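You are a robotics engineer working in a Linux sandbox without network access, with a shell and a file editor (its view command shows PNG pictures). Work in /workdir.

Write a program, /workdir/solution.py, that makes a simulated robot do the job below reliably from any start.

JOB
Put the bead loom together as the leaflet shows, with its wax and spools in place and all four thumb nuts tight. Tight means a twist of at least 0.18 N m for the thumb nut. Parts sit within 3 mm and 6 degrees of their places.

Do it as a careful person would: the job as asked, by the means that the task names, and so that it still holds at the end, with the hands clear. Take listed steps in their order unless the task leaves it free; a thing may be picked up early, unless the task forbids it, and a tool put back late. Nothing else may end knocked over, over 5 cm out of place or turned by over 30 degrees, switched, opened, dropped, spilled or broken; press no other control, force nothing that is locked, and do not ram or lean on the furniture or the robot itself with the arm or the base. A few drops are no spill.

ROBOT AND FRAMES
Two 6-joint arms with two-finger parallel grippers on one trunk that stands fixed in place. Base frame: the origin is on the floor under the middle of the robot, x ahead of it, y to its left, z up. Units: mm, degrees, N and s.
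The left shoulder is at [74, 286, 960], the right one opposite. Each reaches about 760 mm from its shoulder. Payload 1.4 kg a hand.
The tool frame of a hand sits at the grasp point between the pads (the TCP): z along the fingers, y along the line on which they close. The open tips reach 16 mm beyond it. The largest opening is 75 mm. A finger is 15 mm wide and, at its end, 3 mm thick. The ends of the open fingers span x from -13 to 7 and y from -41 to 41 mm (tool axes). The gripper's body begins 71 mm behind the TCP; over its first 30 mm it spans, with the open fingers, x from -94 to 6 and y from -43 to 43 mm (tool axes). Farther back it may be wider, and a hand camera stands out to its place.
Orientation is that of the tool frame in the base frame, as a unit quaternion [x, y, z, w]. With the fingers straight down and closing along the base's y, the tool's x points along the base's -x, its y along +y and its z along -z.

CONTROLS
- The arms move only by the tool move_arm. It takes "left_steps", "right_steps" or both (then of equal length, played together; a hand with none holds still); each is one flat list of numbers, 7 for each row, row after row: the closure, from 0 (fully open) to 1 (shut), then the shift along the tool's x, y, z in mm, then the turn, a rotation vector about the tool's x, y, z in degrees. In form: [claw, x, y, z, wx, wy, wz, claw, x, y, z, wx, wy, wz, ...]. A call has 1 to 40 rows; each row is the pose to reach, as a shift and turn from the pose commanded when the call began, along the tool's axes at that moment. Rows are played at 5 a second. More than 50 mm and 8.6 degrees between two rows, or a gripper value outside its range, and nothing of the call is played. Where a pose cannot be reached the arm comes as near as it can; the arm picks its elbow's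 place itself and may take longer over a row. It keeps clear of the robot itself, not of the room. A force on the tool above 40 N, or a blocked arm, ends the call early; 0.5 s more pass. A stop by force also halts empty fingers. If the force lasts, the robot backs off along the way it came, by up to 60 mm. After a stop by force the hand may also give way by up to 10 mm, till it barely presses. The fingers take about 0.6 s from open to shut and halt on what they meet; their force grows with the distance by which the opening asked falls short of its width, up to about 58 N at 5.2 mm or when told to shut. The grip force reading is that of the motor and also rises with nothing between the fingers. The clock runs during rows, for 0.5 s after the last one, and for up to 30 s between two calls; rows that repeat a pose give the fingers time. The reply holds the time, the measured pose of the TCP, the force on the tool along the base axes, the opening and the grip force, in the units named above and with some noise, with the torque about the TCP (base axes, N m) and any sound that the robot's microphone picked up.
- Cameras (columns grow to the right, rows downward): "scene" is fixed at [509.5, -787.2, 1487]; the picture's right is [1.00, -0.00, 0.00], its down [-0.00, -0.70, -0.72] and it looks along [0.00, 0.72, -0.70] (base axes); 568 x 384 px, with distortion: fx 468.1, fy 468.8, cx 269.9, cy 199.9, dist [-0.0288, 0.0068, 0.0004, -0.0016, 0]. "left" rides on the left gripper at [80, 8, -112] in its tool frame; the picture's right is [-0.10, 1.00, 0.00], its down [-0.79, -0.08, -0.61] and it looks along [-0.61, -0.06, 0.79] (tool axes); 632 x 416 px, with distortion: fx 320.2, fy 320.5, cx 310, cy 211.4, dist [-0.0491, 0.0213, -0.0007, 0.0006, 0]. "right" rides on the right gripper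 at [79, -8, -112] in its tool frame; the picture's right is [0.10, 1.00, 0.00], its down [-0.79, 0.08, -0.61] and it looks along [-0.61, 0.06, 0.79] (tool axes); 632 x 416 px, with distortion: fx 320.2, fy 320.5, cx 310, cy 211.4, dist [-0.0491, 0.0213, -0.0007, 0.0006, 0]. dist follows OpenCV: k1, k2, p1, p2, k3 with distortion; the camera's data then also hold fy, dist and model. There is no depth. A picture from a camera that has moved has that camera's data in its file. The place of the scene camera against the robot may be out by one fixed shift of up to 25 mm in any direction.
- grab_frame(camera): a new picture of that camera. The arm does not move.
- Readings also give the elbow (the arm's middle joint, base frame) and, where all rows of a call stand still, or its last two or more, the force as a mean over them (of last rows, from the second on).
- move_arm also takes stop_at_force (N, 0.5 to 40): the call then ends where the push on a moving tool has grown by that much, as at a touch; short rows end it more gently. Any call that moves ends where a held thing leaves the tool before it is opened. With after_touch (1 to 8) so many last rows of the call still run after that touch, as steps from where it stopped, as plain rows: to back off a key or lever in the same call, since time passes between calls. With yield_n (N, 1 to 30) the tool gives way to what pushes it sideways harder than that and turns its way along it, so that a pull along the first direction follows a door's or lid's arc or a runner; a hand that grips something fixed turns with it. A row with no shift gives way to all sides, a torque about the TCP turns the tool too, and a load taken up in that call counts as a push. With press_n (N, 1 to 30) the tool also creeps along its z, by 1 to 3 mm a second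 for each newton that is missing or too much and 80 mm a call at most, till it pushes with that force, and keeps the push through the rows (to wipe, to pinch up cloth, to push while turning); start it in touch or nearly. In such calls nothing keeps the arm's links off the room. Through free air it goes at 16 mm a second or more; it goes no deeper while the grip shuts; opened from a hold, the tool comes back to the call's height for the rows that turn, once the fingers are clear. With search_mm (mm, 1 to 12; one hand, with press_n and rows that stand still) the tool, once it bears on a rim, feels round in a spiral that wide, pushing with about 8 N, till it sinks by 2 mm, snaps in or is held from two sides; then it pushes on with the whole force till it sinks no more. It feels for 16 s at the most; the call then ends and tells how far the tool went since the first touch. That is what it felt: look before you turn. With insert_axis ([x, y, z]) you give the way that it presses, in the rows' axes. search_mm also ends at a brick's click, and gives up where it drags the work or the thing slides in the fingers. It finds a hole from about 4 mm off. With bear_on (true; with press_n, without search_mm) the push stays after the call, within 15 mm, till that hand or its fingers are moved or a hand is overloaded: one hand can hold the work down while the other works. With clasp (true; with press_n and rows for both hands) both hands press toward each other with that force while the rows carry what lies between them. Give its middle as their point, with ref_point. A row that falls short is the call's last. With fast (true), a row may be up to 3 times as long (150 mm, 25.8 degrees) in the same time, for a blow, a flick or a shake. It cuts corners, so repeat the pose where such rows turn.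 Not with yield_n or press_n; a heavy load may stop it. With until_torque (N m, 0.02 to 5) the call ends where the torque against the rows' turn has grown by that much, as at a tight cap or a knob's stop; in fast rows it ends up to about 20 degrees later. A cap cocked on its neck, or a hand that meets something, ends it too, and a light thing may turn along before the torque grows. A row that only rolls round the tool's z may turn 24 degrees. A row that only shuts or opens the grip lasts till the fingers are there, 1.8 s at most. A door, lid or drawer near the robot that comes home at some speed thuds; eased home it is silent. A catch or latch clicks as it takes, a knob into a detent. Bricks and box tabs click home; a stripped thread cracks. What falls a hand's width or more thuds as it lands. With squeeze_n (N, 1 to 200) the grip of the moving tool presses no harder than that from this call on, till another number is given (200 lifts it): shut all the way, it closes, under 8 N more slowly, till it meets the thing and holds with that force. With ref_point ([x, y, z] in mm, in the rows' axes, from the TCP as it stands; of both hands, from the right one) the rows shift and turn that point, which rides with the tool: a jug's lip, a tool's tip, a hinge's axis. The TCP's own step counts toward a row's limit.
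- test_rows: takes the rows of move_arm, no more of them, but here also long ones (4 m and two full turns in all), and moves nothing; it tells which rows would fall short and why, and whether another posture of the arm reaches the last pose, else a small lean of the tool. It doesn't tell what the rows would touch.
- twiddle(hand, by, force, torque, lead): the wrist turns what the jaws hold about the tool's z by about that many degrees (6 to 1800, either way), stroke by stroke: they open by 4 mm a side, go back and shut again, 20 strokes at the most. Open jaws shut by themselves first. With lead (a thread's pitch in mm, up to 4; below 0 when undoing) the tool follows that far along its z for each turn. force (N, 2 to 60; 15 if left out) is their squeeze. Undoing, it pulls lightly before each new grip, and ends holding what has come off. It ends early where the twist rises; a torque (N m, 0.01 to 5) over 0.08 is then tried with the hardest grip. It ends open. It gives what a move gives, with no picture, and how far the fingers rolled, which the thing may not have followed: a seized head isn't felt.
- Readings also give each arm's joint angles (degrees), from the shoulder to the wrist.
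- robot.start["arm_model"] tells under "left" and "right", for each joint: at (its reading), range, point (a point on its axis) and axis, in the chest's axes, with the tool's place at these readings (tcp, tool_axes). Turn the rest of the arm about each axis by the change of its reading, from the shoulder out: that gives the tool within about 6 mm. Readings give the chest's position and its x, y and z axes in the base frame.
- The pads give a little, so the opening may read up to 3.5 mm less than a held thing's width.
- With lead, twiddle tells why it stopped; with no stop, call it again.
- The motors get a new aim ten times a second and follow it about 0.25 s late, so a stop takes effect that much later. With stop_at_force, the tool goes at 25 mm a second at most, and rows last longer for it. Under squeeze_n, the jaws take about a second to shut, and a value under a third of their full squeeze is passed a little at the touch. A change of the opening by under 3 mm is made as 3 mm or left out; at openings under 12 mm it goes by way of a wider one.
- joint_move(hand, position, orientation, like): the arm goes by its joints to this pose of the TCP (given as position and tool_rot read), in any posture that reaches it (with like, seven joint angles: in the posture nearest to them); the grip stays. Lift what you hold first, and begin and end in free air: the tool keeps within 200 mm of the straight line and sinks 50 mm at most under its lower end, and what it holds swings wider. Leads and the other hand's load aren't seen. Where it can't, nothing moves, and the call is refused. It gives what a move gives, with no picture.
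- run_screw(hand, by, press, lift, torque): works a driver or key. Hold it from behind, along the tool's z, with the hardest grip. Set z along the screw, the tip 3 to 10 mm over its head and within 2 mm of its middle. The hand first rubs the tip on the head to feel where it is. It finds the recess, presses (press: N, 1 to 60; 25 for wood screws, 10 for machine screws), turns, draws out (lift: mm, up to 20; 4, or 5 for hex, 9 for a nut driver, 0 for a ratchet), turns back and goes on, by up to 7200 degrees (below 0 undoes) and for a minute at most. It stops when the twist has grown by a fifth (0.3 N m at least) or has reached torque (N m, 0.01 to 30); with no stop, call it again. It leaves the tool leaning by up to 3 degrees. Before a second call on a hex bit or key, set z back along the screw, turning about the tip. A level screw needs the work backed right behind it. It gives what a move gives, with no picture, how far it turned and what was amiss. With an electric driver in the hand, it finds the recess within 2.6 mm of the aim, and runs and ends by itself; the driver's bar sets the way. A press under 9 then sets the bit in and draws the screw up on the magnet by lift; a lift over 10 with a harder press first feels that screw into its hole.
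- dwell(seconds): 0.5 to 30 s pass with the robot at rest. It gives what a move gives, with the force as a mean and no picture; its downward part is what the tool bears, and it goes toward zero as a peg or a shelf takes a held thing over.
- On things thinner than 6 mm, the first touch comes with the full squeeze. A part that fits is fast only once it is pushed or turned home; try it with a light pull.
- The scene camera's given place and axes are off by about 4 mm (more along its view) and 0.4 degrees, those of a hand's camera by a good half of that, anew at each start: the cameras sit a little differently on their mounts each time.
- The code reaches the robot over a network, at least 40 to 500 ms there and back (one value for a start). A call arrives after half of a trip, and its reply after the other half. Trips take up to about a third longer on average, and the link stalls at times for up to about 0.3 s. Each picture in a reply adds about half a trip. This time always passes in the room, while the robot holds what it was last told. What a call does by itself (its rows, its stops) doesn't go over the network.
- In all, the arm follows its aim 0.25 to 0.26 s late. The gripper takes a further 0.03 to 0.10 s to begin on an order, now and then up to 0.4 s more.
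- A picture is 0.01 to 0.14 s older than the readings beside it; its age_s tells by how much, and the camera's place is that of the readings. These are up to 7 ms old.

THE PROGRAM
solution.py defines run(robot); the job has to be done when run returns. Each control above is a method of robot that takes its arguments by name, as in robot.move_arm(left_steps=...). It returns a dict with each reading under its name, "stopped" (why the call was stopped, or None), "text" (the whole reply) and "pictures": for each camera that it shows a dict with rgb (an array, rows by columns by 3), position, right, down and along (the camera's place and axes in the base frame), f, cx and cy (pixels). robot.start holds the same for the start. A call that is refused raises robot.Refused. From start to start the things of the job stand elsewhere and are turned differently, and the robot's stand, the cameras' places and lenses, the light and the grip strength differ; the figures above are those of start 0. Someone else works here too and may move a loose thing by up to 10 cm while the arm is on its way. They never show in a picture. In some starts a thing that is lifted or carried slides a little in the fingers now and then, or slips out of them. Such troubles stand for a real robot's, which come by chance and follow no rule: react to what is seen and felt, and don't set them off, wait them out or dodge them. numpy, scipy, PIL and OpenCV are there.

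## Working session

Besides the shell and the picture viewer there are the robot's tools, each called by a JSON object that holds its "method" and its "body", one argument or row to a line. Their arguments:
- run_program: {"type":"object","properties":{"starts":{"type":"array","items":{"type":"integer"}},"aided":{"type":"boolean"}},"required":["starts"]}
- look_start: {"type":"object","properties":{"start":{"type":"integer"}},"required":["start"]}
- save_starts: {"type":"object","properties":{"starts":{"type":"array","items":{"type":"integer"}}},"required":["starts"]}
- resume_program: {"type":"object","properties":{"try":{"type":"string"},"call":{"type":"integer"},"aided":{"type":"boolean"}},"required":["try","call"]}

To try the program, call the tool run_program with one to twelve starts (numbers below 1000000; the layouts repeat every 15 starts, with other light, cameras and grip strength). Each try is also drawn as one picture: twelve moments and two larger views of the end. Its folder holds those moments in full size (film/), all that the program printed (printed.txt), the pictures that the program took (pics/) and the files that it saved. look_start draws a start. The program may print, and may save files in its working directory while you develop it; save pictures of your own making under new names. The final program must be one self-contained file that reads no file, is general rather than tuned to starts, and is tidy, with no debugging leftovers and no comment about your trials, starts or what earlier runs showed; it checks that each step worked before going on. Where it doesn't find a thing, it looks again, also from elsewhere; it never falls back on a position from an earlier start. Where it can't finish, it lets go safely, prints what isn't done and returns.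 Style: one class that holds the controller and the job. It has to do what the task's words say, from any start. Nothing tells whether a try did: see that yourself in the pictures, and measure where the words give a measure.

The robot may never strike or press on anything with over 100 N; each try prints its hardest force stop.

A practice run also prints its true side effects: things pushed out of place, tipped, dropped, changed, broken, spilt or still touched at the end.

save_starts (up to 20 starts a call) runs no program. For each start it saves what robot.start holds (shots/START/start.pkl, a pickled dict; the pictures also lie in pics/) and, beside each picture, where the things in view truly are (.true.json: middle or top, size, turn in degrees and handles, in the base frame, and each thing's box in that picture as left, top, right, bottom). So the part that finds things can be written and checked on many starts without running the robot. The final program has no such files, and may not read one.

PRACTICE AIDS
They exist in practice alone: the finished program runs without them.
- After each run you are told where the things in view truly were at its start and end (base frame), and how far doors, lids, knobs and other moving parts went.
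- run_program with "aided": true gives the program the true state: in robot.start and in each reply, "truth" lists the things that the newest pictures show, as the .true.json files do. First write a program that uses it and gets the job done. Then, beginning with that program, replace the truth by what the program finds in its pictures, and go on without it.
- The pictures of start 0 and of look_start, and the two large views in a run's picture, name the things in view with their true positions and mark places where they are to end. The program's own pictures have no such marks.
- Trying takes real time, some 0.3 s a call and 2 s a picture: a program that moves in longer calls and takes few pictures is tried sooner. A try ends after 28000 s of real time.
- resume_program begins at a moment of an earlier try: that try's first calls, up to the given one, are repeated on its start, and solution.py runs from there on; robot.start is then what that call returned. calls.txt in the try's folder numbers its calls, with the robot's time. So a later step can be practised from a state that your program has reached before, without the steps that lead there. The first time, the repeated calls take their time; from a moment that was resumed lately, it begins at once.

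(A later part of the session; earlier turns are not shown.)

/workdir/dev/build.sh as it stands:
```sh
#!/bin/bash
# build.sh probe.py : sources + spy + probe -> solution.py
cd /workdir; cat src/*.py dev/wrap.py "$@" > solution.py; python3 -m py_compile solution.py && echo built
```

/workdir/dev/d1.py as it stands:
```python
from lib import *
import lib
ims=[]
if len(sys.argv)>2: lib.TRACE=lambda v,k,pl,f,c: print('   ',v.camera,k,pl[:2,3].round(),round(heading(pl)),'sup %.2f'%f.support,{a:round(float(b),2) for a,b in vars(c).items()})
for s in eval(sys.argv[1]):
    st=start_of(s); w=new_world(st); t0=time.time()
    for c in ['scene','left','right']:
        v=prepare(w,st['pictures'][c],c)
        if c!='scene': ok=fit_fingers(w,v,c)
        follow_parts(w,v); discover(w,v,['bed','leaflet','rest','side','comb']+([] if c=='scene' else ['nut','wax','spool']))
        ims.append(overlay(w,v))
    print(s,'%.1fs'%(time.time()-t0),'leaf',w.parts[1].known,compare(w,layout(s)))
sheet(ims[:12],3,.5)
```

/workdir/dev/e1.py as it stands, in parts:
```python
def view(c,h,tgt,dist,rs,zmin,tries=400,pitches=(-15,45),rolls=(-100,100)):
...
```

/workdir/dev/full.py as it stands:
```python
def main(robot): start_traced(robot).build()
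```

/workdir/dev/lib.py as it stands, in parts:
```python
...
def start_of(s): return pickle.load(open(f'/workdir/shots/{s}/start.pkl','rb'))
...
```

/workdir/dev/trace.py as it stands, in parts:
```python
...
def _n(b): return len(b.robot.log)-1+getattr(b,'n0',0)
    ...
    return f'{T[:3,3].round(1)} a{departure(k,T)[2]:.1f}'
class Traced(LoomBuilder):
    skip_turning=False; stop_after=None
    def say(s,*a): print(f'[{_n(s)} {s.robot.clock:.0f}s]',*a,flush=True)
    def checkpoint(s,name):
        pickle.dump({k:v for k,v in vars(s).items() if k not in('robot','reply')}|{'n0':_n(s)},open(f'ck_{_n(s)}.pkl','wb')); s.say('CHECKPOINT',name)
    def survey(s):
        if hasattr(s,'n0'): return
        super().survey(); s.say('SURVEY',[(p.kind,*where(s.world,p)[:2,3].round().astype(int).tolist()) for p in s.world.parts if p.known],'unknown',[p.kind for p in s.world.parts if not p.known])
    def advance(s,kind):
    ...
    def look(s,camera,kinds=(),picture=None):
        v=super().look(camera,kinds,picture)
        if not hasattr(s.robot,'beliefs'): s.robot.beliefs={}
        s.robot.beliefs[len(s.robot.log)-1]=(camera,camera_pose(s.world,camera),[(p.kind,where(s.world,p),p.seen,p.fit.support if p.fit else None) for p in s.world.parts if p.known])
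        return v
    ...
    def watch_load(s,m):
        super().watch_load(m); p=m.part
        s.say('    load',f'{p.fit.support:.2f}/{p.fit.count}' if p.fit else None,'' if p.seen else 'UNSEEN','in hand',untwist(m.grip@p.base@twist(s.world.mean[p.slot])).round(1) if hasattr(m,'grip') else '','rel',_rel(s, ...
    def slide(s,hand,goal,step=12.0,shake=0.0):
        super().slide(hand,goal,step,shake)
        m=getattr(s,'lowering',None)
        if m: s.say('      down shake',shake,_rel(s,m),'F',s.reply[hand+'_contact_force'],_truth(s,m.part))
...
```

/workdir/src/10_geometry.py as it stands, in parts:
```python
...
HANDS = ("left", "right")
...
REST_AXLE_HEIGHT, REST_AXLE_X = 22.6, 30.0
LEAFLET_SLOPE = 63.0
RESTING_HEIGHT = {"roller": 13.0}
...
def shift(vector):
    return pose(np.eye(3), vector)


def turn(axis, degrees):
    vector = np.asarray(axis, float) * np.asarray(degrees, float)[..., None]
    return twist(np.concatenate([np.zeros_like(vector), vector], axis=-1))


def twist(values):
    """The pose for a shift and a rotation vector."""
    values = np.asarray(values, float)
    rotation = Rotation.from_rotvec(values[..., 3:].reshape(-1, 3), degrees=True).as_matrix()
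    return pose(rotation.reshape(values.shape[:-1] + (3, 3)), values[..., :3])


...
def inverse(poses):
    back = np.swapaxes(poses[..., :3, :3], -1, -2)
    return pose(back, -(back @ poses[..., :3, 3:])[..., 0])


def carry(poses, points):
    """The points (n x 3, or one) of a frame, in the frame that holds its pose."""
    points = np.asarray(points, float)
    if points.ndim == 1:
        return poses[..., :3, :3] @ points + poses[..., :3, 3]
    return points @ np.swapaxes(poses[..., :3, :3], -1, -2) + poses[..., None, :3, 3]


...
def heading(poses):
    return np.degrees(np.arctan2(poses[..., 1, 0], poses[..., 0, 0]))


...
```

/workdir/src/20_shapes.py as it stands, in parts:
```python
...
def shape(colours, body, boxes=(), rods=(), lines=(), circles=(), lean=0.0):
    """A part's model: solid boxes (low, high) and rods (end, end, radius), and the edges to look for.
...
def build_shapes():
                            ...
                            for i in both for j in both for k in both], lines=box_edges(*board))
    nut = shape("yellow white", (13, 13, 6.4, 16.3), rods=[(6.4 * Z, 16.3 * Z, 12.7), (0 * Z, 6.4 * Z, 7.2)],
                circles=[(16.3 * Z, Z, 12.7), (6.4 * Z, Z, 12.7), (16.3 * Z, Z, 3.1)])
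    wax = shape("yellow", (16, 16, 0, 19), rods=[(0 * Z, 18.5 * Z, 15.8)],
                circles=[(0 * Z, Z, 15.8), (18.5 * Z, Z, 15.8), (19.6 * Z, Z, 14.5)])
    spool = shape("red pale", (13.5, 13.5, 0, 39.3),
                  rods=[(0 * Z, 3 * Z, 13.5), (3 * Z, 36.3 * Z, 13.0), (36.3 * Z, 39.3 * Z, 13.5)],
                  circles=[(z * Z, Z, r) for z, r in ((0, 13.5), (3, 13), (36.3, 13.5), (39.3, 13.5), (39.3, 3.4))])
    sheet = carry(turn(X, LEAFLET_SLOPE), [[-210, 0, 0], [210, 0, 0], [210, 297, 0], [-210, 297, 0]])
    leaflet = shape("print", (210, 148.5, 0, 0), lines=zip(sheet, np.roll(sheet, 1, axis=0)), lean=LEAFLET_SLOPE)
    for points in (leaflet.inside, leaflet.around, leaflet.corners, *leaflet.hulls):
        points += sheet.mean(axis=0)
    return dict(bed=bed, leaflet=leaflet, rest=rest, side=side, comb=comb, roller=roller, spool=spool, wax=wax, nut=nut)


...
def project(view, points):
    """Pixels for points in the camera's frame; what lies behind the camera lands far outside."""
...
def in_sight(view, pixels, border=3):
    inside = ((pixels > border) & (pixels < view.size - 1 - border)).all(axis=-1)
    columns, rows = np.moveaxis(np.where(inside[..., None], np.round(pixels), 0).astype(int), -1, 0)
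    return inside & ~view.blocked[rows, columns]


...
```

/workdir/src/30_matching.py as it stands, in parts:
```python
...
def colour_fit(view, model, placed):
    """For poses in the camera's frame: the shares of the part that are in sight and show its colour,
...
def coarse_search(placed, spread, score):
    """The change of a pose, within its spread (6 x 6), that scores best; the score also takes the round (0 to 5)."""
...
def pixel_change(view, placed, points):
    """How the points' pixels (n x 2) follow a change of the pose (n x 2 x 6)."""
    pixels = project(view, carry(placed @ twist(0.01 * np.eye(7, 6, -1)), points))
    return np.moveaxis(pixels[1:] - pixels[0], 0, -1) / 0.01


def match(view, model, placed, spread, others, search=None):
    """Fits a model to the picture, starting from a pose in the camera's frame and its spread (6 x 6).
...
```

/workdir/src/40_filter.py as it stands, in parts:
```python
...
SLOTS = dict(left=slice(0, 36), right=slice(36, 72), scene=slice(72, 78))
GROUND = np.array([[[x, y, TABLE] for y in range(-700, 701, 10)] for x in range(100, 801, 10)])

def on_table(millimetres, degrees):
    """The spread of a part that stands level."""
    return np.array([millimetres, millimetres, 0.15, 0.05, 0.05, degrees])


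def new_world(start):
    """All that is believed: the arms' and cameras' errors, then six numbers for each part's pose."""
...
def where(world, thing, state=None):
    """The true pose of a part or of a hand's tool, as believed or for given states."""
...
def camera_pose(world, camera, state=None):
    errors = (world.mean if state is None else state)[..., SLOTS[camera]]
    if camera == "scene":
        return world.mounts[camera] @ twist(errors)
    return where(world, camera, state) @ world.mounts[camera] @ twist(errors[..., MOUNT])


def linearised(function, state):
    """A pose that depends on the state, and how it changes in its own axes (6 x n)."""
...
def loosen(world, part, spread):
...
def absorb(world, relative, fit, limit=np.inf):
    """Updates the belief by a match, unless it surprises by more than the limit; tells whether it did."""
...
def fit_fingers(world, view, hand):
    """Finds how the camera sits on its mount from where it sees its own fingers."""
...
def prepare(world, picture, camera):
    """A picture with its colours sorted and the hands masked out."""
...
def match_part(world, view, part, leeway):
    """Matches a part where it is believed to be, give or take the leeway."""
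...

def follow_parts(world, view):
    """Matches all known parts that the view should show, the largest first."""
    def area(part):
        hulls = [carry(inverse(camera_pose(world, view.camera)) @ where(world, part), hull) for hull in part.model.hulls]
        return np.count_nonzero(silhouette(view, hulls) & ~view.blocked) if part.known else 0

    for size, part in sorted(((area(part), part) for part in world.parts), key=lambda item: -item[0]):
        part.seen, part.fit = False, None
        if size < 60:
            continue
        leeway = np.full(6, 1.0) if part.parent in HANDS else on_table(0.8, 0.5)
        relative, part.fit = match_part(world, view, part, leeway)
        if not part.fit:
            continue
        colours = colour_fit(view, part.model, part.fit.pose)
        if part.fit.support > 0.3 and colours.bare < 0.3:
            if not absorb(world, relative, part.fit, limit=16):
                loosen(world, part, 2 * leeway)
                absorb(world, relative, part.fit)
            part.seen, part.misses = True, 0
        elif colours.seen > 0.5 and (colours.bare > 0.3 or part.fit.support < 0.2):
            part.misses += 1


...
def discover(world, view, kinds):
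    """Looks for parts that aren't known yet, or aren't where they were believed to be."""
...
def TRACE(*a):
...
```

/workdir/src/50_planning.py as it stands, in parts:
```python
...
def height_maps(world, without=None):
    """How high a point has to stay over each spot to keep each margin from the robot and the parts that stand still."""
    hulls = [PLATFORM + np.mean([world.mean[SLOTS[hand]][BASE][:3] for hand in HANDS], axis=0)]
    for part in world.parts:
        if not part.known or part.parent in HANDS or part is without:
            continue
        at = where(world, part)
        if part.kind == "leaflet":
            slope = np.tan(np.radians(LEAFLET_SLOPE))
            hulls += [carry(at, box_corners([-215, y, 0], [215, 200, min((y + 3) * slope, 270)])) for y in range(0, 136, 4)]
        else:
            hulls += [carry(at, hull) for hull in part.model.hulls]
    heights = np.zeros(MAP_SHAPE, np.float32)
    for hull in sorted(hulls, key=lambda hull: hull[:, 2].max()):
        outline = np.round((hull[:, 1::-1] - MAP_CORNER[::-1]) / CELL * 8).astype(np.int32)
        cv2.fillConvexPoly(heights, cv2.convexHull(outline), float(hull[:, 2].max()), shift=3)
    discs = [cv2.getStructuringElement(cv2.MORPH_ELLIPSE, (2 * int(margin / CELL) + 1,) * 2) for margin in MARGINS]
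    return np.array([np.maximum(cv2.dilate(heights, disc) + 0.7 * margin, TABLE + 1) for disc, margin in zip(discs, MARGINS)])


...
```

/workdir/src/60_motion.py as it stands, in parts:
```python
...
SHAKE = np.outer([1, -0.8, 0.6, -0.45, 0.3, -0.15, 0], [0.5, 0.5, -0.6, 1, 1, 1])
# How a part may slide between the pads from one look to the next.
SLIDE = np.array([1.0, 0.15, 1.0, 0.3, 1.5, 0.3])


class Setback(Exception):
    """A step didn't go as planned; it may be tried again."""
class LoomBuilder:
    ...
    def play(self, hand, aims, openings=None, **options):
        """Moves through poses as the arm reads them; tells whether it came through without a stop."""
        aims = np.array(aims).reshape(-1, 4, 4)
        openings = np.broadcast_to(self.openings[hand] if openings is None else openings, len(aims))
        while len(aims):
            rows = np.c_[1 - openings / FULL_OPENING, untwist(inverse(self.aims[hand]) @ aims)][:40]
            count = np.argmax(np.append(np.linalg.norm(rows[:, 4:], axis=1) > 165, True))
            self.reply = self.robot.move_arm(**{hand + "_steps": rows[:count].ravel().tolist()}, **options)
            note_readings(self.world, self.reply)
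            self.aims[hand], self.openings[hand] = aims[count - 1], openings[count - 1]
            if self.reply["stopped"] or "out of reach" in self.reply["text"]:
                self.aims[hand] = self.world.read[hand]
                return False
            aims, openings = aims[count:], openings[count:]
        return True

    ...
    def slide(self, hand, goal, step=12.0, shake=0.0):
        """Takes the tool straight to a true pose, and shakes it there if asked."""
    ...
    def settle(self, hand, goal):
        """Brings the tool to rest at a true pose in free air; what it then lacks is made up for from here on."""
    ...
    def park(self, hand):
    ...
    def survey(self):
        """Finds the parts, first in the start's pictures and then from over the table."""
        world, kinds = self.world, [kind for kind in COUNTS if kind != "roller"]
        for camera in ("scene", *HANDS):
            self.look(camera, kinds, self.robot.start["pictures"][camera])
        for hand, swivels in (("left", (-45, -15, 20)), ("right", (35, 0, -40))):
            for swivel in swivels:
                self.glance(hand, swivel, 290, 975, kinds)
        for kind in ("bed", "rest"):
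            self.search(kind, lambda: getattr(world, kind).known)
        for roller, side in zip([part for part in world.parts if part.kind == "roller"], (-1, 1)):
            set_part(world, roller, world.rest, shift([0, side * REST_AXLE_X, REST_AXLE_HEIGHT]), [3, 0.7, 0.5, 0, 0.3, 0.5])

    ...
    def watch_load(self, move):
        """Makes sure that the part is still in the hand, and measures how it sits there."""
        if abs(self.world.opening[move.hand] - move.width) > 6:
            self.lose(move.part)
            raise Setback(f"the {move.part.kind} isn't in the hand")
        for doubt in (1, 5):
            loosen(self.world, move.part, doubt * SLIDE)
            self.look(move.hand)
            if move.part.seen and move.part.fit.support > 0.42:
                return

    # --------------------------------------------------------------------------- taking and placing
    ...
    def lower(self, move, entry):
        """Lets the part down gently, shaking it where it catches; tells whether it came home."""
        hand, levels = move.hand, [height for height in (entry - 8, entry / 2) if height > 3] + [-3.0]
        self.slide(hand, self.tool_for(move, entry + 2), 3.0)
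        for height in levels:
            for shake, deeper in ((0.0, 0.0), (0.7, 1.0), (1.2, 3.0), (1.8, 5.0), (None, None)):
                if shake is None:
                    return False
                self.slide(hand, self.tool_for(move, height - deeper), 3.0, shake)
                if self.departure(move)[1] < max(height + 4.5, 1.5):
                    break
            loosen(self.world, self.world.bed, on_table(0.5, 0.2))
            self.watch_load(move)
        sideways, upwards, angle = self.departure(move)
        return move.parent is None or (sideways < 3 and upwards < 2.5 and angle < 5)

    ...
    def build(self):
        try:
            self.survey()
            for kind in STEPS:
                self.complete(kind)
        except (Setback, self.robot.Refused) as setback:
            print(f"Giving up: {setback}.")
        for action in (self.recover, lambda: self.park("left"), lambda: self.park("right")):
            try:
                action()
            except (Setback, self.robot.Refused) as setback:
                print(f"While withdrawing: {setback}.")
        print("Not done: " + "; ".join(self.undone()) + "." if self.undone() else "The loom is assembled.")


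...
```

View /workdir/v/a.png

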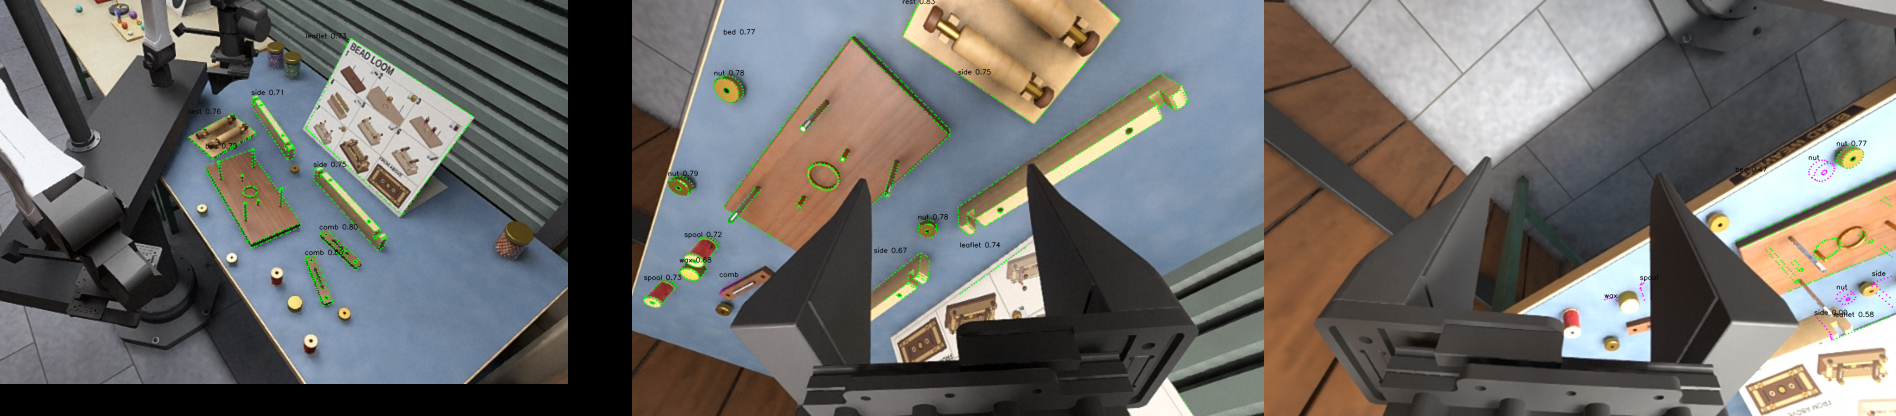

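```bash
cd /workdir && python3 - <<'E'
s=open('src/40_filter.py').read()
s=s.replace('''def follow_parts(world, view):
    """Matches all known parts that the view should show, the largest first."""
''','''def align(world, view):
    """Where the camera's place among the parts is in doubt, lays them all at once on the picture's colours."""
    def relative(state):
        return inverse(camera_pose(world, view.camera, state)) @ where(world, parts[0], state)

    parts = [part for part in world.parts if part.known and part.parent not in HANDS]
    if len(parts) < 2:
        return
    placed, rates = linearised(relative, world.mean)
    spread = rates @ world.cov @ rates.T
    if np.trace(spread[:3, :3]) < 12.0 ** 2:
        return
    layout = [(part.model, inverse(where(world, parts[0])) @ where(world, part)) for part in parts]
    placed = placed @ twist(coarse_search(placed, spread, lambda poses, _: sum(
        colour_fit(view, model, poses @ at).score for model, at in layout)))
    agreeing = [carry(at, model.inside) for model, at in layout if colour_fit(view, model, placed @ at).score > 0.4]
    if len(agreeing) > 1:
        points = np.vstack(agreeing)
        change = pixel_change(view, placed, points[in_sight(view, project(view, carry(placed, points)))]).reshape(-1, 6)
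        absorb(world, relative, Record(pose=placed, curvature=change.T @ change / len(change) / 2.0 ** 2, slope=np.zeros(6)))


def follow_load(world, view, part):
    """Measures how a part sits in the hand: as before, unless it fits clearly better after a slide."""
    trials = [(doubt, *match_part(world, view, part, doubt * SLIDE)) for doubt in (0.3, 2.0, 5.0)]
    trials = [trial for trial in trials if trial[2]]
    if trials:
        usual = trials[0][2].count
        doubt, relative, part.fit = max(trials, key=lambda t: t[2].support * min(t[2].count / usual, 1) ** 0.5 - 0.012 * t[0])
        part.seen = part.fit.support > 0.33 and colour_fit(view, part.model, part.fit.pose).bare < 0.3
        if part.seen:
            loosen(world, part, doubt * SLIDE)
            absorb(world, relative, part.fit)
        TRACE("load", [(t[0], round(t[2].support, 2), t[2].count) for t in trials], doubt)


def follow_parts(world, view):
    """Matches all known parts that the view should show, the largest first."""
''')
s=s.replace('''        if size < 60:
            continue
        leeway = np.full(6, 1.0) if part.parent in HANDS else on_table(0.8, 0.5)
''','''        if part.parent == view.camera:
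            follow_load(world, view, part)
        if size < 60 or part.parent in HANDS:
            continue
        leeway = on_table(0.8, 0.5)
''')
s=s.replace('''    for size, part in sorted(((area(part)''','''    align(world, view)
    for size, part in sorted(((area(part)''')
s=s.replace('''GROUND = np.array''','''# How a part may slide between the pads, in its own axes.
SLIDE = np.array([1.0, 0.15, 1.0, 0.3, 1.5, 0.3])
GROUND = np.array''')
open('src/40_filter.py','w').write(s)
s=open('src/60_motion.py').read()
s=s.replace('''# How a part may slide between the pads from one look to the next.
SLIDE = np.array([1.0, 0.15, 1.0, 0.3, 1.5, 0.3])
''','')
open('src/60_motion.py','w').write(s)
E
cd dev; python3 d1.py "range(15)" | cut -c1-220
```

```text
0 3.5s leaf True bed:1.7 side:1.1 side:2.8 comb:0.7 comb:0.7 spool:1.2 spool:0.9 wax:3.7 nut:1.2 nut:0.9 nut:1.0 | missing ['rest', 'nut', 'roller', 'roller'] extra []
1 4.5s leaf True bed:1.0 rest:1.0 side:0.5 comb:1.3 spool:0.3 spool:1.8 wax:0.8 nut:0.9 nut:0.4 nut:1.6 nut:1.3 | missing ['comb', 'side', 'roller', 'roller'] extra []
2 3.5s leaf True bed:0.4 rest:1.4 side:0.7 side:0.6 comb:0.9 comb:0.4 | missing ['wax', 'nut', 'nut', 'nut', 'nut', 'roller', 'roller', 'spool', 'spool'] extra []
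3 4.0s leaf True bed:0.8 rest:1.2 side:0.4 comb:0.8 comb:1.2 spool:0.2 wax:1.1 nut:0.5 nut:0.6 nut:0.8 nut:0.5 | missing ['side', 'roller', 'roller', 'spool'] extra []
4 3.8s leaf True bed:0.7 rest:2.7 side:0.4 side:1.8 comb:0.9 comb:0.6 spool:1.5 spool:1.0 wax:1.2 nut:0.7 nut:0.9 nut:0.9 | missing ['nut', 'roller', 'roller'] extra []
5 4.5s leaf True bed:0.8 side:1.1 side:1.8 comb:1.7 comb:0.9 spool:1.5 nut:2.2 nut:1.4 nut:0.7 nut:1.5 | missing ['rest', 'wax', 'roller', 'roller', 'spool'] extra []
6 5.6s leaf True bed:1.6 rest:2.3 comb:0.3 comb:2.0 spool:0.5 spool:1.4 wax:1.1 nut:1.3 nut:0.9 nut:0.6 nut:1.7 | missing ['side', 'side', 'roller', 'roller'] extra []
7 3.7s leaf True bed:1.1 rest:1.8 side:1.2 side:0.9 comb:1.2 comb:0.9 spool:0.1 spool:1.4 wax:0.4 nut:1.1 nut:0.9 nut:1.0 | missing ['nut', 'roller', 'roller'] extra []
8 3.7s leaf True bed:0.7 rest:1.2 side:1.5 side:1.9 spool:2.0 wax:1.2 nut:0.8 nut:0.9 nut:0.5 | missing ['comb', 'comb', 'nut', 'roller', 'roller', 'spool'] extra []
9 3.6s leaf True bed:1.6 rest:0.5 side:0.8 side:1.0 comb:1.7 wax:1.1 nut:0.9 nut:0.7 nut:0.7 nut:1.0 | missing ['comb', 'roller', 'roller', 'spool', 'spool'] extra []
10 4.4s leaf True bed:1.3 rest:1.7 side:0.5 comb:0.5 comb:0.7 spool:0.3 wax:0.9 nut:0.2 nut:0.7 nut:0.7 | missing ['side', 'nut', 'roller', 'roller', 'spool'] extra []
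11 5.1s leaf True bed:1.7 side:0.5 comb:1.6 comb:0.2 spool:1.2 wax:2.0 nut:1.0 nut:0.8 nut:0.5 nut:0.1 | missing ['side', 'rest', 'roller', 'roller', 'spool'] extra []
12 5.1s leaf True bed:1.0 rest:1.6 side:1.2 comb:0.7 comb:1.9 spool:0.7 spool:1.0 wax:1.0 nut:1.3 nut:1.3 nut:1.4 nut:1.1 | missing ['side', 'roller', 'roller'] extra []
13 4.9s leaf True bed:1.3 comb:2.1 comb:0.7 spool:2.2 nut:2.1 nut:1.1 nut:1.3 | missing ['side', 'side', 'rest', 'wax', 'nut', 'roller', 'roller', 'spool'] extra []
14 4.6s leaf True bed:3.0 comb:0.6 spool:2.3 spool:4.3 wax:1.8 nut:4.4 nut:0.6 nut:1.7 | missing ['comb', 'side', 'side', 'rest', 'nut', 'roller', 'roller'] extra []
```

```bash
cd /workdir/dev; python3 d1.py "[5,14,6,12]" t | grep -E "scene (side|leaf)" | cut -c1-200
```

```text
    scene leaflet [732. -71.] -80 sup 0.53 {'score': 0.52, 'seen': 0.91, 'own': 0.83, 'bare': 0.16, 'other': 0.75, 'table': 0.65}
    scene leaflet [314. 394.] -50 sup 0.20 {'score': 0.13, 'seen': 0.86, 'own': 0.76, 'bare': 0.12, 'other': 0.37, 'table': 0.17}
    scene side [513. 464.] -180 sup 0.34 {'score': 0.68, 'seen': 1.0, 'own': 0.69, 'bare': 0.25, 'other': 1.0, 'table': 0.88}
    scene side [621. -16.] -85 sup 0.73 {'score': 0.65, 'seen': 1.0, 'own': 0.65, 'bare': 0.0, 'other': 1.0, 'table': 0.5}
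    scene side [ 662. -368.] -165 sup 0.79 {'score': 0.68, 'seen': 1.0, 'own': 0.86, 'bare': 0.0, 'other': 0.9, 'table': 0.41}
    scene side [386. 470.] -5 sup 0.33 {'score': 0.57, 'seen': 1.0, 'own': 0.55, 'bare': 0.16, 'other': 1.0, 'table': 0.68}
    scene side [666. 463.] -180 sup 0.34 {'score': 0.64, 'seen': 0.8, 'own': 0.67, 'bare': 0.31, 'other': 1.0, 'table': 1.0}
    scene side [512. 482.] -5 sup 0.33 {'score': 0.69, 'seen': 1.0, 'own': 0.68, 'bare': 0.25, 'other': 1.0, 'table': 0.95}
    scene side [ 687. -779.] -180 sup 0.45 {'score': 0.39, 'seen': 1.0, 'own': 0.55, 'bare': 0.0, 'other': 0.79, 'table': 0.36}
    scene leaflet [747. -69.] -80 sup 0.61 {'score': 0.36, 'seen': 1.0, 'own': 0.77, 'bare': 0.22, 'other': 0.64, 'table': 0.45}
    scene side [449. 633.] -180 sup 0.37 {'score': 0.63, 'seen': 1.0, 'own': 0.56, 'bare': 0.25, 'other': 1.0, 'table': 1.0}
    scene side [597. 633.] -180 sup 0.38 {'score': 0.66, 'seen': 1.0, 'own': 0.61, 'bare': 0.25, 'other': 1.0, 'table': 1.0}
    scene side [666. 305.] -95 sup 0.74 {'score': 0.64, 'seen': 1.0, 'own': 0.75, 'bare': 0.02, 'other': 0.99, 'table': 0.25}
    scene side [762. 640.] -175 sup 0.38 {'score': 0.61, 'seen': 1.0, 'own': 0.57, 'bare': 0.25, 'other': 1.0, 'table': 0.91}
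    scene side [500. 652.] -180 sup 0.36 {'score': 0.64, 'seen': 1.0, 'own': 0.58, 'bare': 0.25, 'other': 1.0, 'table': 1.0}
    scene side [ 647. -158.] -100 sup 0.69 {'score': 0.72, 'seen': 1.0, 'own': 0.94, 'bare': 0.0, 'other': 0.94, 'table': 0.19}
    scene side [651. 652.] -180 sup 0.38 {'score': 0.62, 'seen': 1.0, 'own': 0.56, 'bare': 0.25, 'other': 1.0, 'table': 1.0}
    scene leaflet [706. 191.] -90 sup 0.66 {'score': 0.37, 'seen': 0.86, 'own': 1.0, 'bare': 0.0, 'other': 0.47, 'table': 0.13}
    scene side [625. 289.] -105 sup 0.52 {'score': 0.5, 'seen': 1.0, 'own': 0.7, 'bare': 0.15, 'other': 0.87, 'table': 0.39}
    scene side [596. 303.] -100 sup 0.13 {'score': 0.6, 'seen': 1.0, 'own': 0.73, 'bare': 0.2, 'other': 0.86, 'table': 0.8}
    scene side [237. -58.] -90 sup 0.22 {'score': 0.45, 'seen': 1.0, 'own': 0.55, 'bare': 0.19, 'other': 0.92, 'table': 0.46}
    scene side [ 236. -254.] -90 sup 0.22 {'score': 0.43, 'seen': 1.0, 'own': 0.44, 'bare': 0.13, 'other': 1.0, 'table': 0.36}
    scene side [242. 142.] -90 sup 0.19 {'score': 0.5, 'seen': 1.0, 'own': 0.56, 'bare': 0.25, 'other': 1.0, 'table': 0.5}
    scene side [646. 105.] -50 sup 0.21 {'score': 0.5, 'seen': 1.0, 'own': 0.64, 'bare': 0.09, 'other': 0.93, 'table': 0.3}
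    scene side [605. 113.] -75 sup 0.14 {'score': 0.34, 'seen': 0.98, 'own': 0.6, 'bare': 0.35, 'other': 0.75, 'table': 0.65}
    scene leaflet [761.  84.] -90 sup 0.62 {'score': 0.43, 'seen': 0.91, 'own': 1.0, 'bare': 0.0, 'other': 0.55, 'table': 0.15}
    scene side [601. -42.] -100 sup 0.25 {'score': 0.53, 'seen': 1.0, 'own': 0.73, 'bare': 0.17, 'other': 0.82, 'table': 0.59}
    scene side [603. 224.] -95 sup 0.27 {'score': 0.51, 'seen': 1.0, 'own': 0.73, 'bare': 0.18, 'other': 0.76, 'table': 0.71}
    scene side [578.   5.] -100 sup 0.26 {'score': 0.52, 'seen': 1.0, 'own': 0.73, 'bare': 0.18, 'other': 0.82, 'table': 0.59}
    scene side [634. 281.] -95 sup 0.73 {'score': 0.8, 'seen': 1.0, 'own': 0.85, 'bare': 0.01, 'other': 1.0, 'table': 0.59}
    scene side [ 803. -562.] -170 sup 0.20 {'score': 0.39, 'seen': 1.0, 'own': 0.5, 'bare': 0.15, 'other': 0.91, 'table': 0.37}
    scene side [ 861. -510.] -165 sup 0.24 {'score': 0.43, 'seen': 1.0, 'own': 0.54, 'bare': 0.18, 'other': 0.86, 'table': 0.59}
    scene side [ 893. -566.] -170 sup 0.22 {'score': 0.39, 'seen': 1.0, 'own': 0.49, 'bare': 0.19, 'other': 0.84, 'table': 0.63}
```

View /workdir/v/a.png

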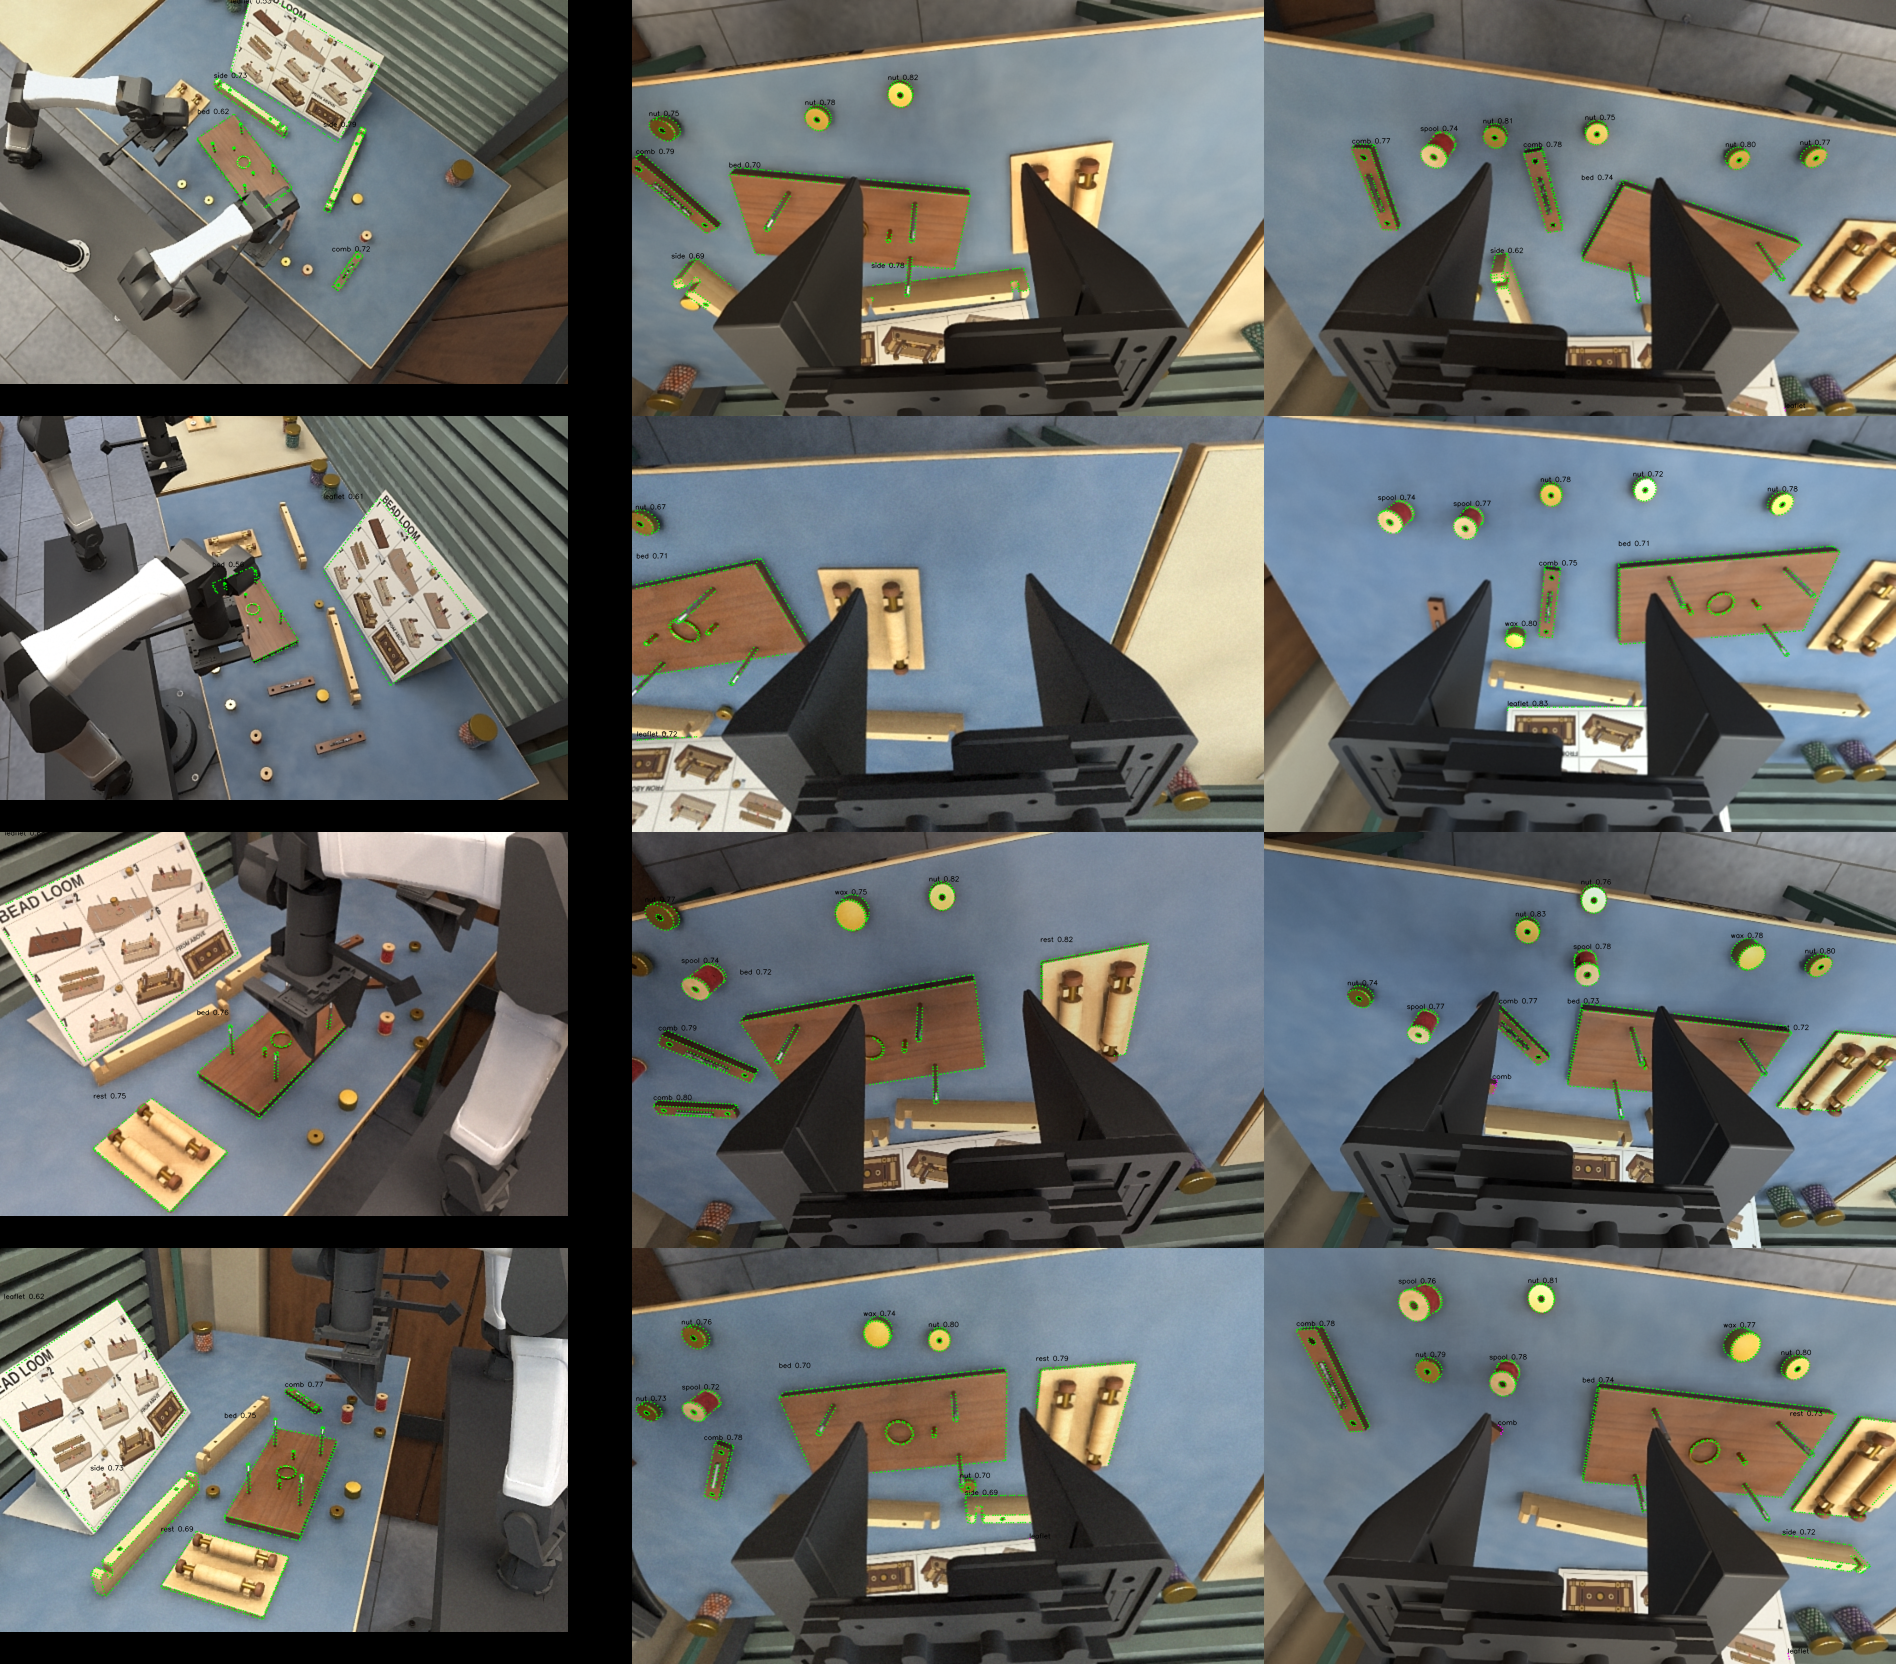

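```bash
cd /workdir && grep -h -i "leaflet" runs/*/printed.txt | head -3; python3 - <<'E'
import pickle,glob
for r in ('012_start5','009_start13'):
    log=pickle.load(open(f'/workdir/runs/{r}/log.pkl','rb'))
    if isinstance(log,tuple): log=log[0]
    for n,k,x in log:
        t=[t for t in x.get('truth') or [] if 'leaf' in t['name']]
        if t: print(r,t); break
    print({t['name'] for n,k,x in log for t in x.get('truth') or []})
E
grep -l leaflet shots/*/pics/*.true.json | head; python3 -c "
import json
print([t for t in json.load(open('/workdir/shots/3/pics/000_left.true.json'))['things']+json.load(open('/workdir/shots/3/pics/000_right.true.json'))['things']+json.load(open('/workdir/shots/3/pics/000_scene.true.json'))['things'] if t['name']=='leaflet'])"
```

```text
[('bed', array([ 364.9, -219.3])), ('leaflet', array([ 634.9, -203.5])), ('side', array([544.6, -36.6])), ('side', array([ 523.4, -332.6])), ('comb', array([ 487.3, -575. ])), ('comb', array([ 399.9, -458.4])), ('spool', array([ 387.4, -569.5])), ('spool', array([ 255.9, -581.1])), ('wax', array([ 260.1, -485.3])), ('nut', array([ 245.2, -155.9])), ('nut', array([ 245.3, -232.5])), ('nut', array([ 220., -287.])), ('nut', array([ 211.9, -415.5]))]
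[('bed', array([ 367.5, -218.5])), ('leaflet', array([ 638.5, -202.3])), ('rest', array([303.5,  85.4])), ('side', array([ 526.1, -331.5])), ('side', array([546.8, -37.2])), ('comb', array([ 489.1, -574.3])), ('comb', array([ 402. , -457.6])), ('roller', array([297.6,  55.9])), ('roller', array([309.3, 114.8])), ('spool', array([ 389.3, -568.6])), ('spool', array([ 257.8, -580.2])), ('wax', array([ 262.1, -484.4])), ('nut', array([ 248. , -154.6])), ('nut', array([ 247.7, -231.3])), ('nut', array([ 222.4, -285.6])), ('nut', array([ 213.6, -418.3]))]
  over bed:0.74/333 leaflet:0.76/40 side:0.72/86 side:0.77/220 wax:0.68/114 nut:0.75/64 nut:0.72/72 nut:0.69/71 pos [ 1.6  -1.92 38.35] axis [ 0.12  0.07 57.3 ]
012_start5 [{'name': 'leaflet', 'centre': [801.0, -81.0, 873.0], 'size': [420.0, 193.0, 265.0], 'yaw': -83.0, 'tilt': 0, 'foot_top_z': [740.0, 1005.0]}]
{'warp spool', 'leaflet', 'loom side', 'thumb nut', 'warp roller', 'sealed bead pot', 'thread wax', 'loom bed', 'comb bar', 'roller rest'}
009_start13 [{'name': 'leaflet', 'centre': [721.0, -183.0, 873.0], 'size': [420.0, 193.0, 265.0], 'yaw': -85.0, 'tilt': 0, 'foot_top_z': [740.0, 1005.0]}]
{'warp spool', 'leaflet', 'loom side', 'thumb nut', 'warp roller', 'sealed bead pot', 'thread wax', 'loom bed', 'comb bar', 'roller rest'}
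shots/3/pics/000_left.true.json
shots/3/pics/000_right.true.json
shots/3/pics/000_scene.true.json
[{'name': 'leaflet', 'centre': [677.0, 254.0, 873.0], 'size': [420.0, 193.0, 265.0], 'yaw': -54.0, 'tilt': 0, 'foot_top_z': [740.0, 1005.0], 'box': [300, 163, 635, 426]}, {'name': 'leaflet', 'centre': [677.0, 254.0, 873.0], 'size': [420.0, 193.0, 265.0], 'yaw': -54.0, 'tilt': 0, 'foot_top_z': [740.0, 1005.0], 'box': [536, 299, 635, 424]}, {'name': 'leaflet', 'centre': [677.0, 254.0, 873.0], 'size': [420.0, 193.0, 265.0], 'yaw': -54.0, 'tilt': 0, 'foot_top_z': [740.0, 1005.0], 'box': [283, 3, 428, 172]}]
```

```bash
cd /workdir && sed -i '/view.colours\["table"\] \*= 1 - view.colours\["white"\]/d' src/30_matching.py && cd dev && python3 - <<'E'
from lib import *
import lib
views=[]
for s in range(15):
    st=start_of(s); w=new_world(st); v=prepare(w,st['pictures']['scene'],'scene'); discover(w,v,['leaflet']); views.append((w,v))
for slope,L,W in ((63,297,420),(60,305,420),(58,312,420),(56,319,420),(60,297,420),(60,305,410),(65,292,420)):
    sheet_=carry(turn(X,slope),[[-W/2,0,0],[W/2,0,0],[W/2,L,0],[-W/2,L,0]])
    m=shape("print",(W/2,L/2,0,0),lines=zip(sheet_,np.roll(sheet_,1,axis=0)),lean=slope)
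    for p in (m.inside,m.around,m.corners,*m.hulls): p+=sheet_.mean(axis=0)
    out=[]
    for w,v in views:
        f=match(v,m,w.leaflet.fit.pose,np.diag(np.array([12,12,12,.4,.4,2])**2),[],'edges'); out.append(f.support)
    print(slope,L,W,np.round(out,2),np.mean(out).round(3))
E
```

```text
63 297 420 [0.74 0.81 0.72 0.81 0.8  0.75 0.76 0.8  0.7  0.81 0.8  0.69 0.82 0.58 0.76] 0.755
60 305 420 [0.71 0.82 0.83 0.83 0.82 0.84 0.75 0.82 0.83 0.81 0.8  0.78 0.78 0.73 0.83] 0.798
58 312 420 [0.69 0.73 0.66 0.69 0.77 0.74 0.79 0.63 0.78 0.74 0.7  0.75 0.73 0.62 0.66] 0.712
56 319 420 [0.74 0.66 0.61 0.63 0.7  0.7  0.71 0.54 0.67 0.62 0.66 0.61 0.6  0.6  0.61] 0.644
60 297 420 [0.76 0.83 0.83 0.84 0.84 0.83 0.83 0.84 0.84 0.84 0.84 0.83 0.83 0.7  0.84] 0.822
60 305 410 [0.71 0.78 0.79 0.75 0.72 0.76 0.81 0.71 0.8  0.74 0.7  0.79 0.75 0.61 0.76] 0.746
65 292 420 [0.63 0.67 0.64 0.62 0.63 0.71 0.67 0.72 0.65 0.64 0.67 0.61 0.65 0.53 0.7 ] 0.65
```

```bash
cd /workdir && python3 - <<'E'
s=open('src/10_geometry.py').read()
s=s.replace("LEAFLET_SLOPE = 63.0","LEAFLET_SLOPE = 60.0")
open('src/10_geometry.py','w').write(s)
s=open('src/20_shapes.py').read()
s=s.replace("sheet = carry(turn(X, LEAFLET_SLOPE), [[","sheet = carry(shift(6 * Z) @ turn(X, LEAFLET_SLOPE), [[")
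open('src/20_shapes.py','w').write(s)
s=open('src/50_planning.py').read()
s=s.replace("min((y + 3) * slope, 270)])) for y in range(0, 136, 4)]","min((y + 8) * slope, 270)])) for y in range(-4, 150, 4)]")
open('src/50_planning.py','w').write(s)
s=open('src/40_filter.py').read()
s=s.replace('''        if size < 60 or part.parent in HANDS:
            continue
''','''        if size < 60 or part.parent in HANDS or part is world.leaflet:
            part.seen |= part.known and part is world.leaflet
            continue
''')
open('src/40_filter.py','w').write(s)
E
cd dev; python3 d1.py "range(15)" | cut -c1-220;  python3 - <<'E'
from lib import *
for s in (3,5,13):
    st=start_of(s); w=new_world(st)
    for c in ['scene','left','right']:
        v=prepare(w,st['pictures'][c],c)
        if c!='scene': ok=fit_fingers(w,v,c)
        follow_parts(w,v); discover(w,v,['bed','leaflet','rest','side','comb'])
    print(s,carry(where(w,w.leaflet),[0,96,0]),heading(where(w,w.leaflet)),where(w,w.bed)[:2,3],[t['centre'] for t in layout(s) if t['name']=='loom bed'])
E
```

```text
0 3.4s leaf True bed:1.5 side:1.0 side:2.1 comb:0.6 comb:0.7 spool:1.1 spool:0.9 wax:3.3 nut:0.8 nut:0.4 nut:1.0 | missing ['rest', 'nut', 'roller', 'roller'] extra []
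1 4.7s leaf True bed:1.0 rest:1.3 side:0.3 comb:1.5 spool:0.4 spool:2.1 wax:1.0 nut:0.9 nut:0.4 nut:1.8 nut:1.4 | missing ['comb', 'side', 'roller', 'roller'] extra []
2 3.2s leaf True bed:0.5 rest:1.6 side:0.4 side:0.9 comb:1.0 comb:0.3 | missing ['wax', 'nut', 'nut', 'nut', 'nut', 'roller', 'roller', 'spool', 'spool'] extra []
3 3.6s leaf True bed:1.0 rest:1.9 side:0.6 comb:1.0 comb:1.6 spool:0.4 wax:1.4 nut:0.7 nut:0.4 nut:1.0 nut:0.8 | missing ['side', 'roller', 'roller', 'spool'] extra []
4 3.5s leaf True bed:0.5 rest:2.4 side:0.5 side:1.6 comb:0.6 comb:0.6 spool:1.2 spool:0.8 wax:1.2 nut:0.6 nut:0.5 nut:0.8 | missing ['nut', 'roller', 'roller'] extra []
5 4.1s leaf True bed:0.8 side:0.5 side:1.1 comb:0.3 comb:0.9 spool:0.9 nut:1.5 nut:0.8 nut:0.3 nut:1.2 | missing ['rest', 'wax', 'roller', 'roller', 'spool'] extra []
6 4.7s leaf True bed:1.6 rest:1.3 side:1.5 comb:0.2 comb:1.6 spool:0.3 spool:1.3 wax:0.8 nut:1.1 nut:0.7 nut:0.5 nut:1.6 | missing ['side', 'roller', 'roller'] extra []
7 3.4s leaf True bed:1.1 rest:2.0 side:0.8 side:0.7 comb:1.6 comb:1.5 spool:0.2 spool:1.7 wax:0.5 nut:1.3 nut:1.0 nut:1.3 | missing ['nut', 'roller', 'roller'] extra []
8 3.3s leaf True bed:0.9 rest:1.2 side:1.0 side:1.4 spool:1.7 wax:1.5 nut:1.2 nut:0.4 nut:1.1 | missing ['comb', 'comb', 'nut', 'roller', 'roller', 'spool'] extra []
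9 3.5s leaf True bed:1.4 rest:0.9 side:0.9 side:0.9 comb:1.5 spool:1.4 wax:1.4 nut:1.1 nut:0.5 nut:1.0 nut:0.9 | missing ['comb', 'roller', 'roller', 'spool'] extra []
10 4.4s leaf True bed:1.3 rest:2.1 side:0.3 comb:1.3 comb:0.1 spool:0.9 wax:1.2 nut:0.2 nut:1.0 nut:0.4 | missing ['side', 'nut', 'roller', 'roller', 'spool'] extra []
11 4.7s leaf True bed:1.6 side:0.6 comb:0.4 comb:0.8 spool:0.7 wax:1.5 nut:0.8 nut:0.8 nut:0.5 nut:0.0 | missing ['side', 'rest', 'roller', 'roller', 'spool'] extra []
12 4.2s leaf True bed:1.6 rest:1.6 side:1.1 side:6.6 comb:0.7 comb:2.2 spool:0.7 spool:0.4 wax:2.0 nut:0.3 nut:2.1 nut:1.0 nut:1.8 | missing ['roller', 'roller'] extra []
13 4.8s leaf True bed:1.2 comb:1.8 comb:0.6 spool:2.4 nut:2.2 nut:1.1 nut:1.3 | missing ['side', 'side', 'rest', 'wax', 'nut', 'roller', 'roller', 'spool'] extra []
14 2.8s leaf True bed:1.2 rest:3.1 side:0.3 side:1.6 comb:0.8 comb:0.6 spool:1.5 spool:2.0 wax:1.1 nut:1.9 nut:1.0 nut:0.8 | missing ['nut', 'roller', 'roller'] extra []
3 [680.37 257.07 740.02] -53.32269733141217 [465.82  24.59] [[462.0, 23.0, 784.0]]
5 [808.78 -73.69 739.99] -83.01567065721949 [ 477.61 -126.66] [[470.0, -133.0, 784.0]]
13 [ 727.32 -185.44  740.  ] -84.15228080289494 [ 365.61 -211.87] [[360.0, -210.0, 784.0]]
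```

```bash
cd /workdir && python3 - <<'E'
s=open('src/60_motion.py').read()
s=s.replace('''                return
            self.aims[hand] = self.world.read[hand]
''','''                return
            if np.linalg.norm(self.reply[hand + "_contact_force"]) > 12:
                raise Setback("the hand bears on something")
            self.aims[hand] = self.world.read[hand]
''')
s=s.replace('''        for doubt in (1, 5):
            loosen(self.world, move.part, doubt * SLIDE)
            self.look(move.hand)
            if move.part.seen and move.part.fit.support > 0.42:
                return
''','''        self.look(move.hand)
''')
s=s.replace('("right", (35, 0, -40))','("right", (-40, 0, 35))')
s=s.replace('''        for kind in ("bed", "rest"):
''','''        self.park("right")
        self.look("scene", kinds)
        for kind in ("bed", "rest"):
''')
s=s.replace('''                if shake is None:
                    return False
''','''                if shake is None:
                    return move.parent is None
''')
open('src/60_motion.py','w').write(s)
s=open('dev/trace.py').read()
s=s.replace("class Traced(LoomBuilder):","_last={}\ndef TRACE(*a):\n    if isinstance(a[0],str): _last['load']=a[1:]\nclass Traced(LoomBuilder):")
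s=s.replace("s.say('    load',f'{p.fit.support:.2f}/{p.fit.count}' if p.fit else None,","s.say('    load',' '.join(f'{b:.2f}/{c}'+'*'*(a==_last['load'][1]) for a,b,c in _last['load'][0]) if p.fit else None,")
s=s.replace("""    def slide(s,hand,goal""","""    def settle(s,hand,goal):
        n=_n(s); super().settle(hand,goal)
        if _n(s)-n>1: s.say('      settled in',_n(s)-n,'F',s.reply[hand+'_contact_force'])
    def slide(s,hand,goal""")
open('dev/trace.py','w').write(s)
E
dev/build.sh dev/trace.py dev/full.py
```

```text
built
```

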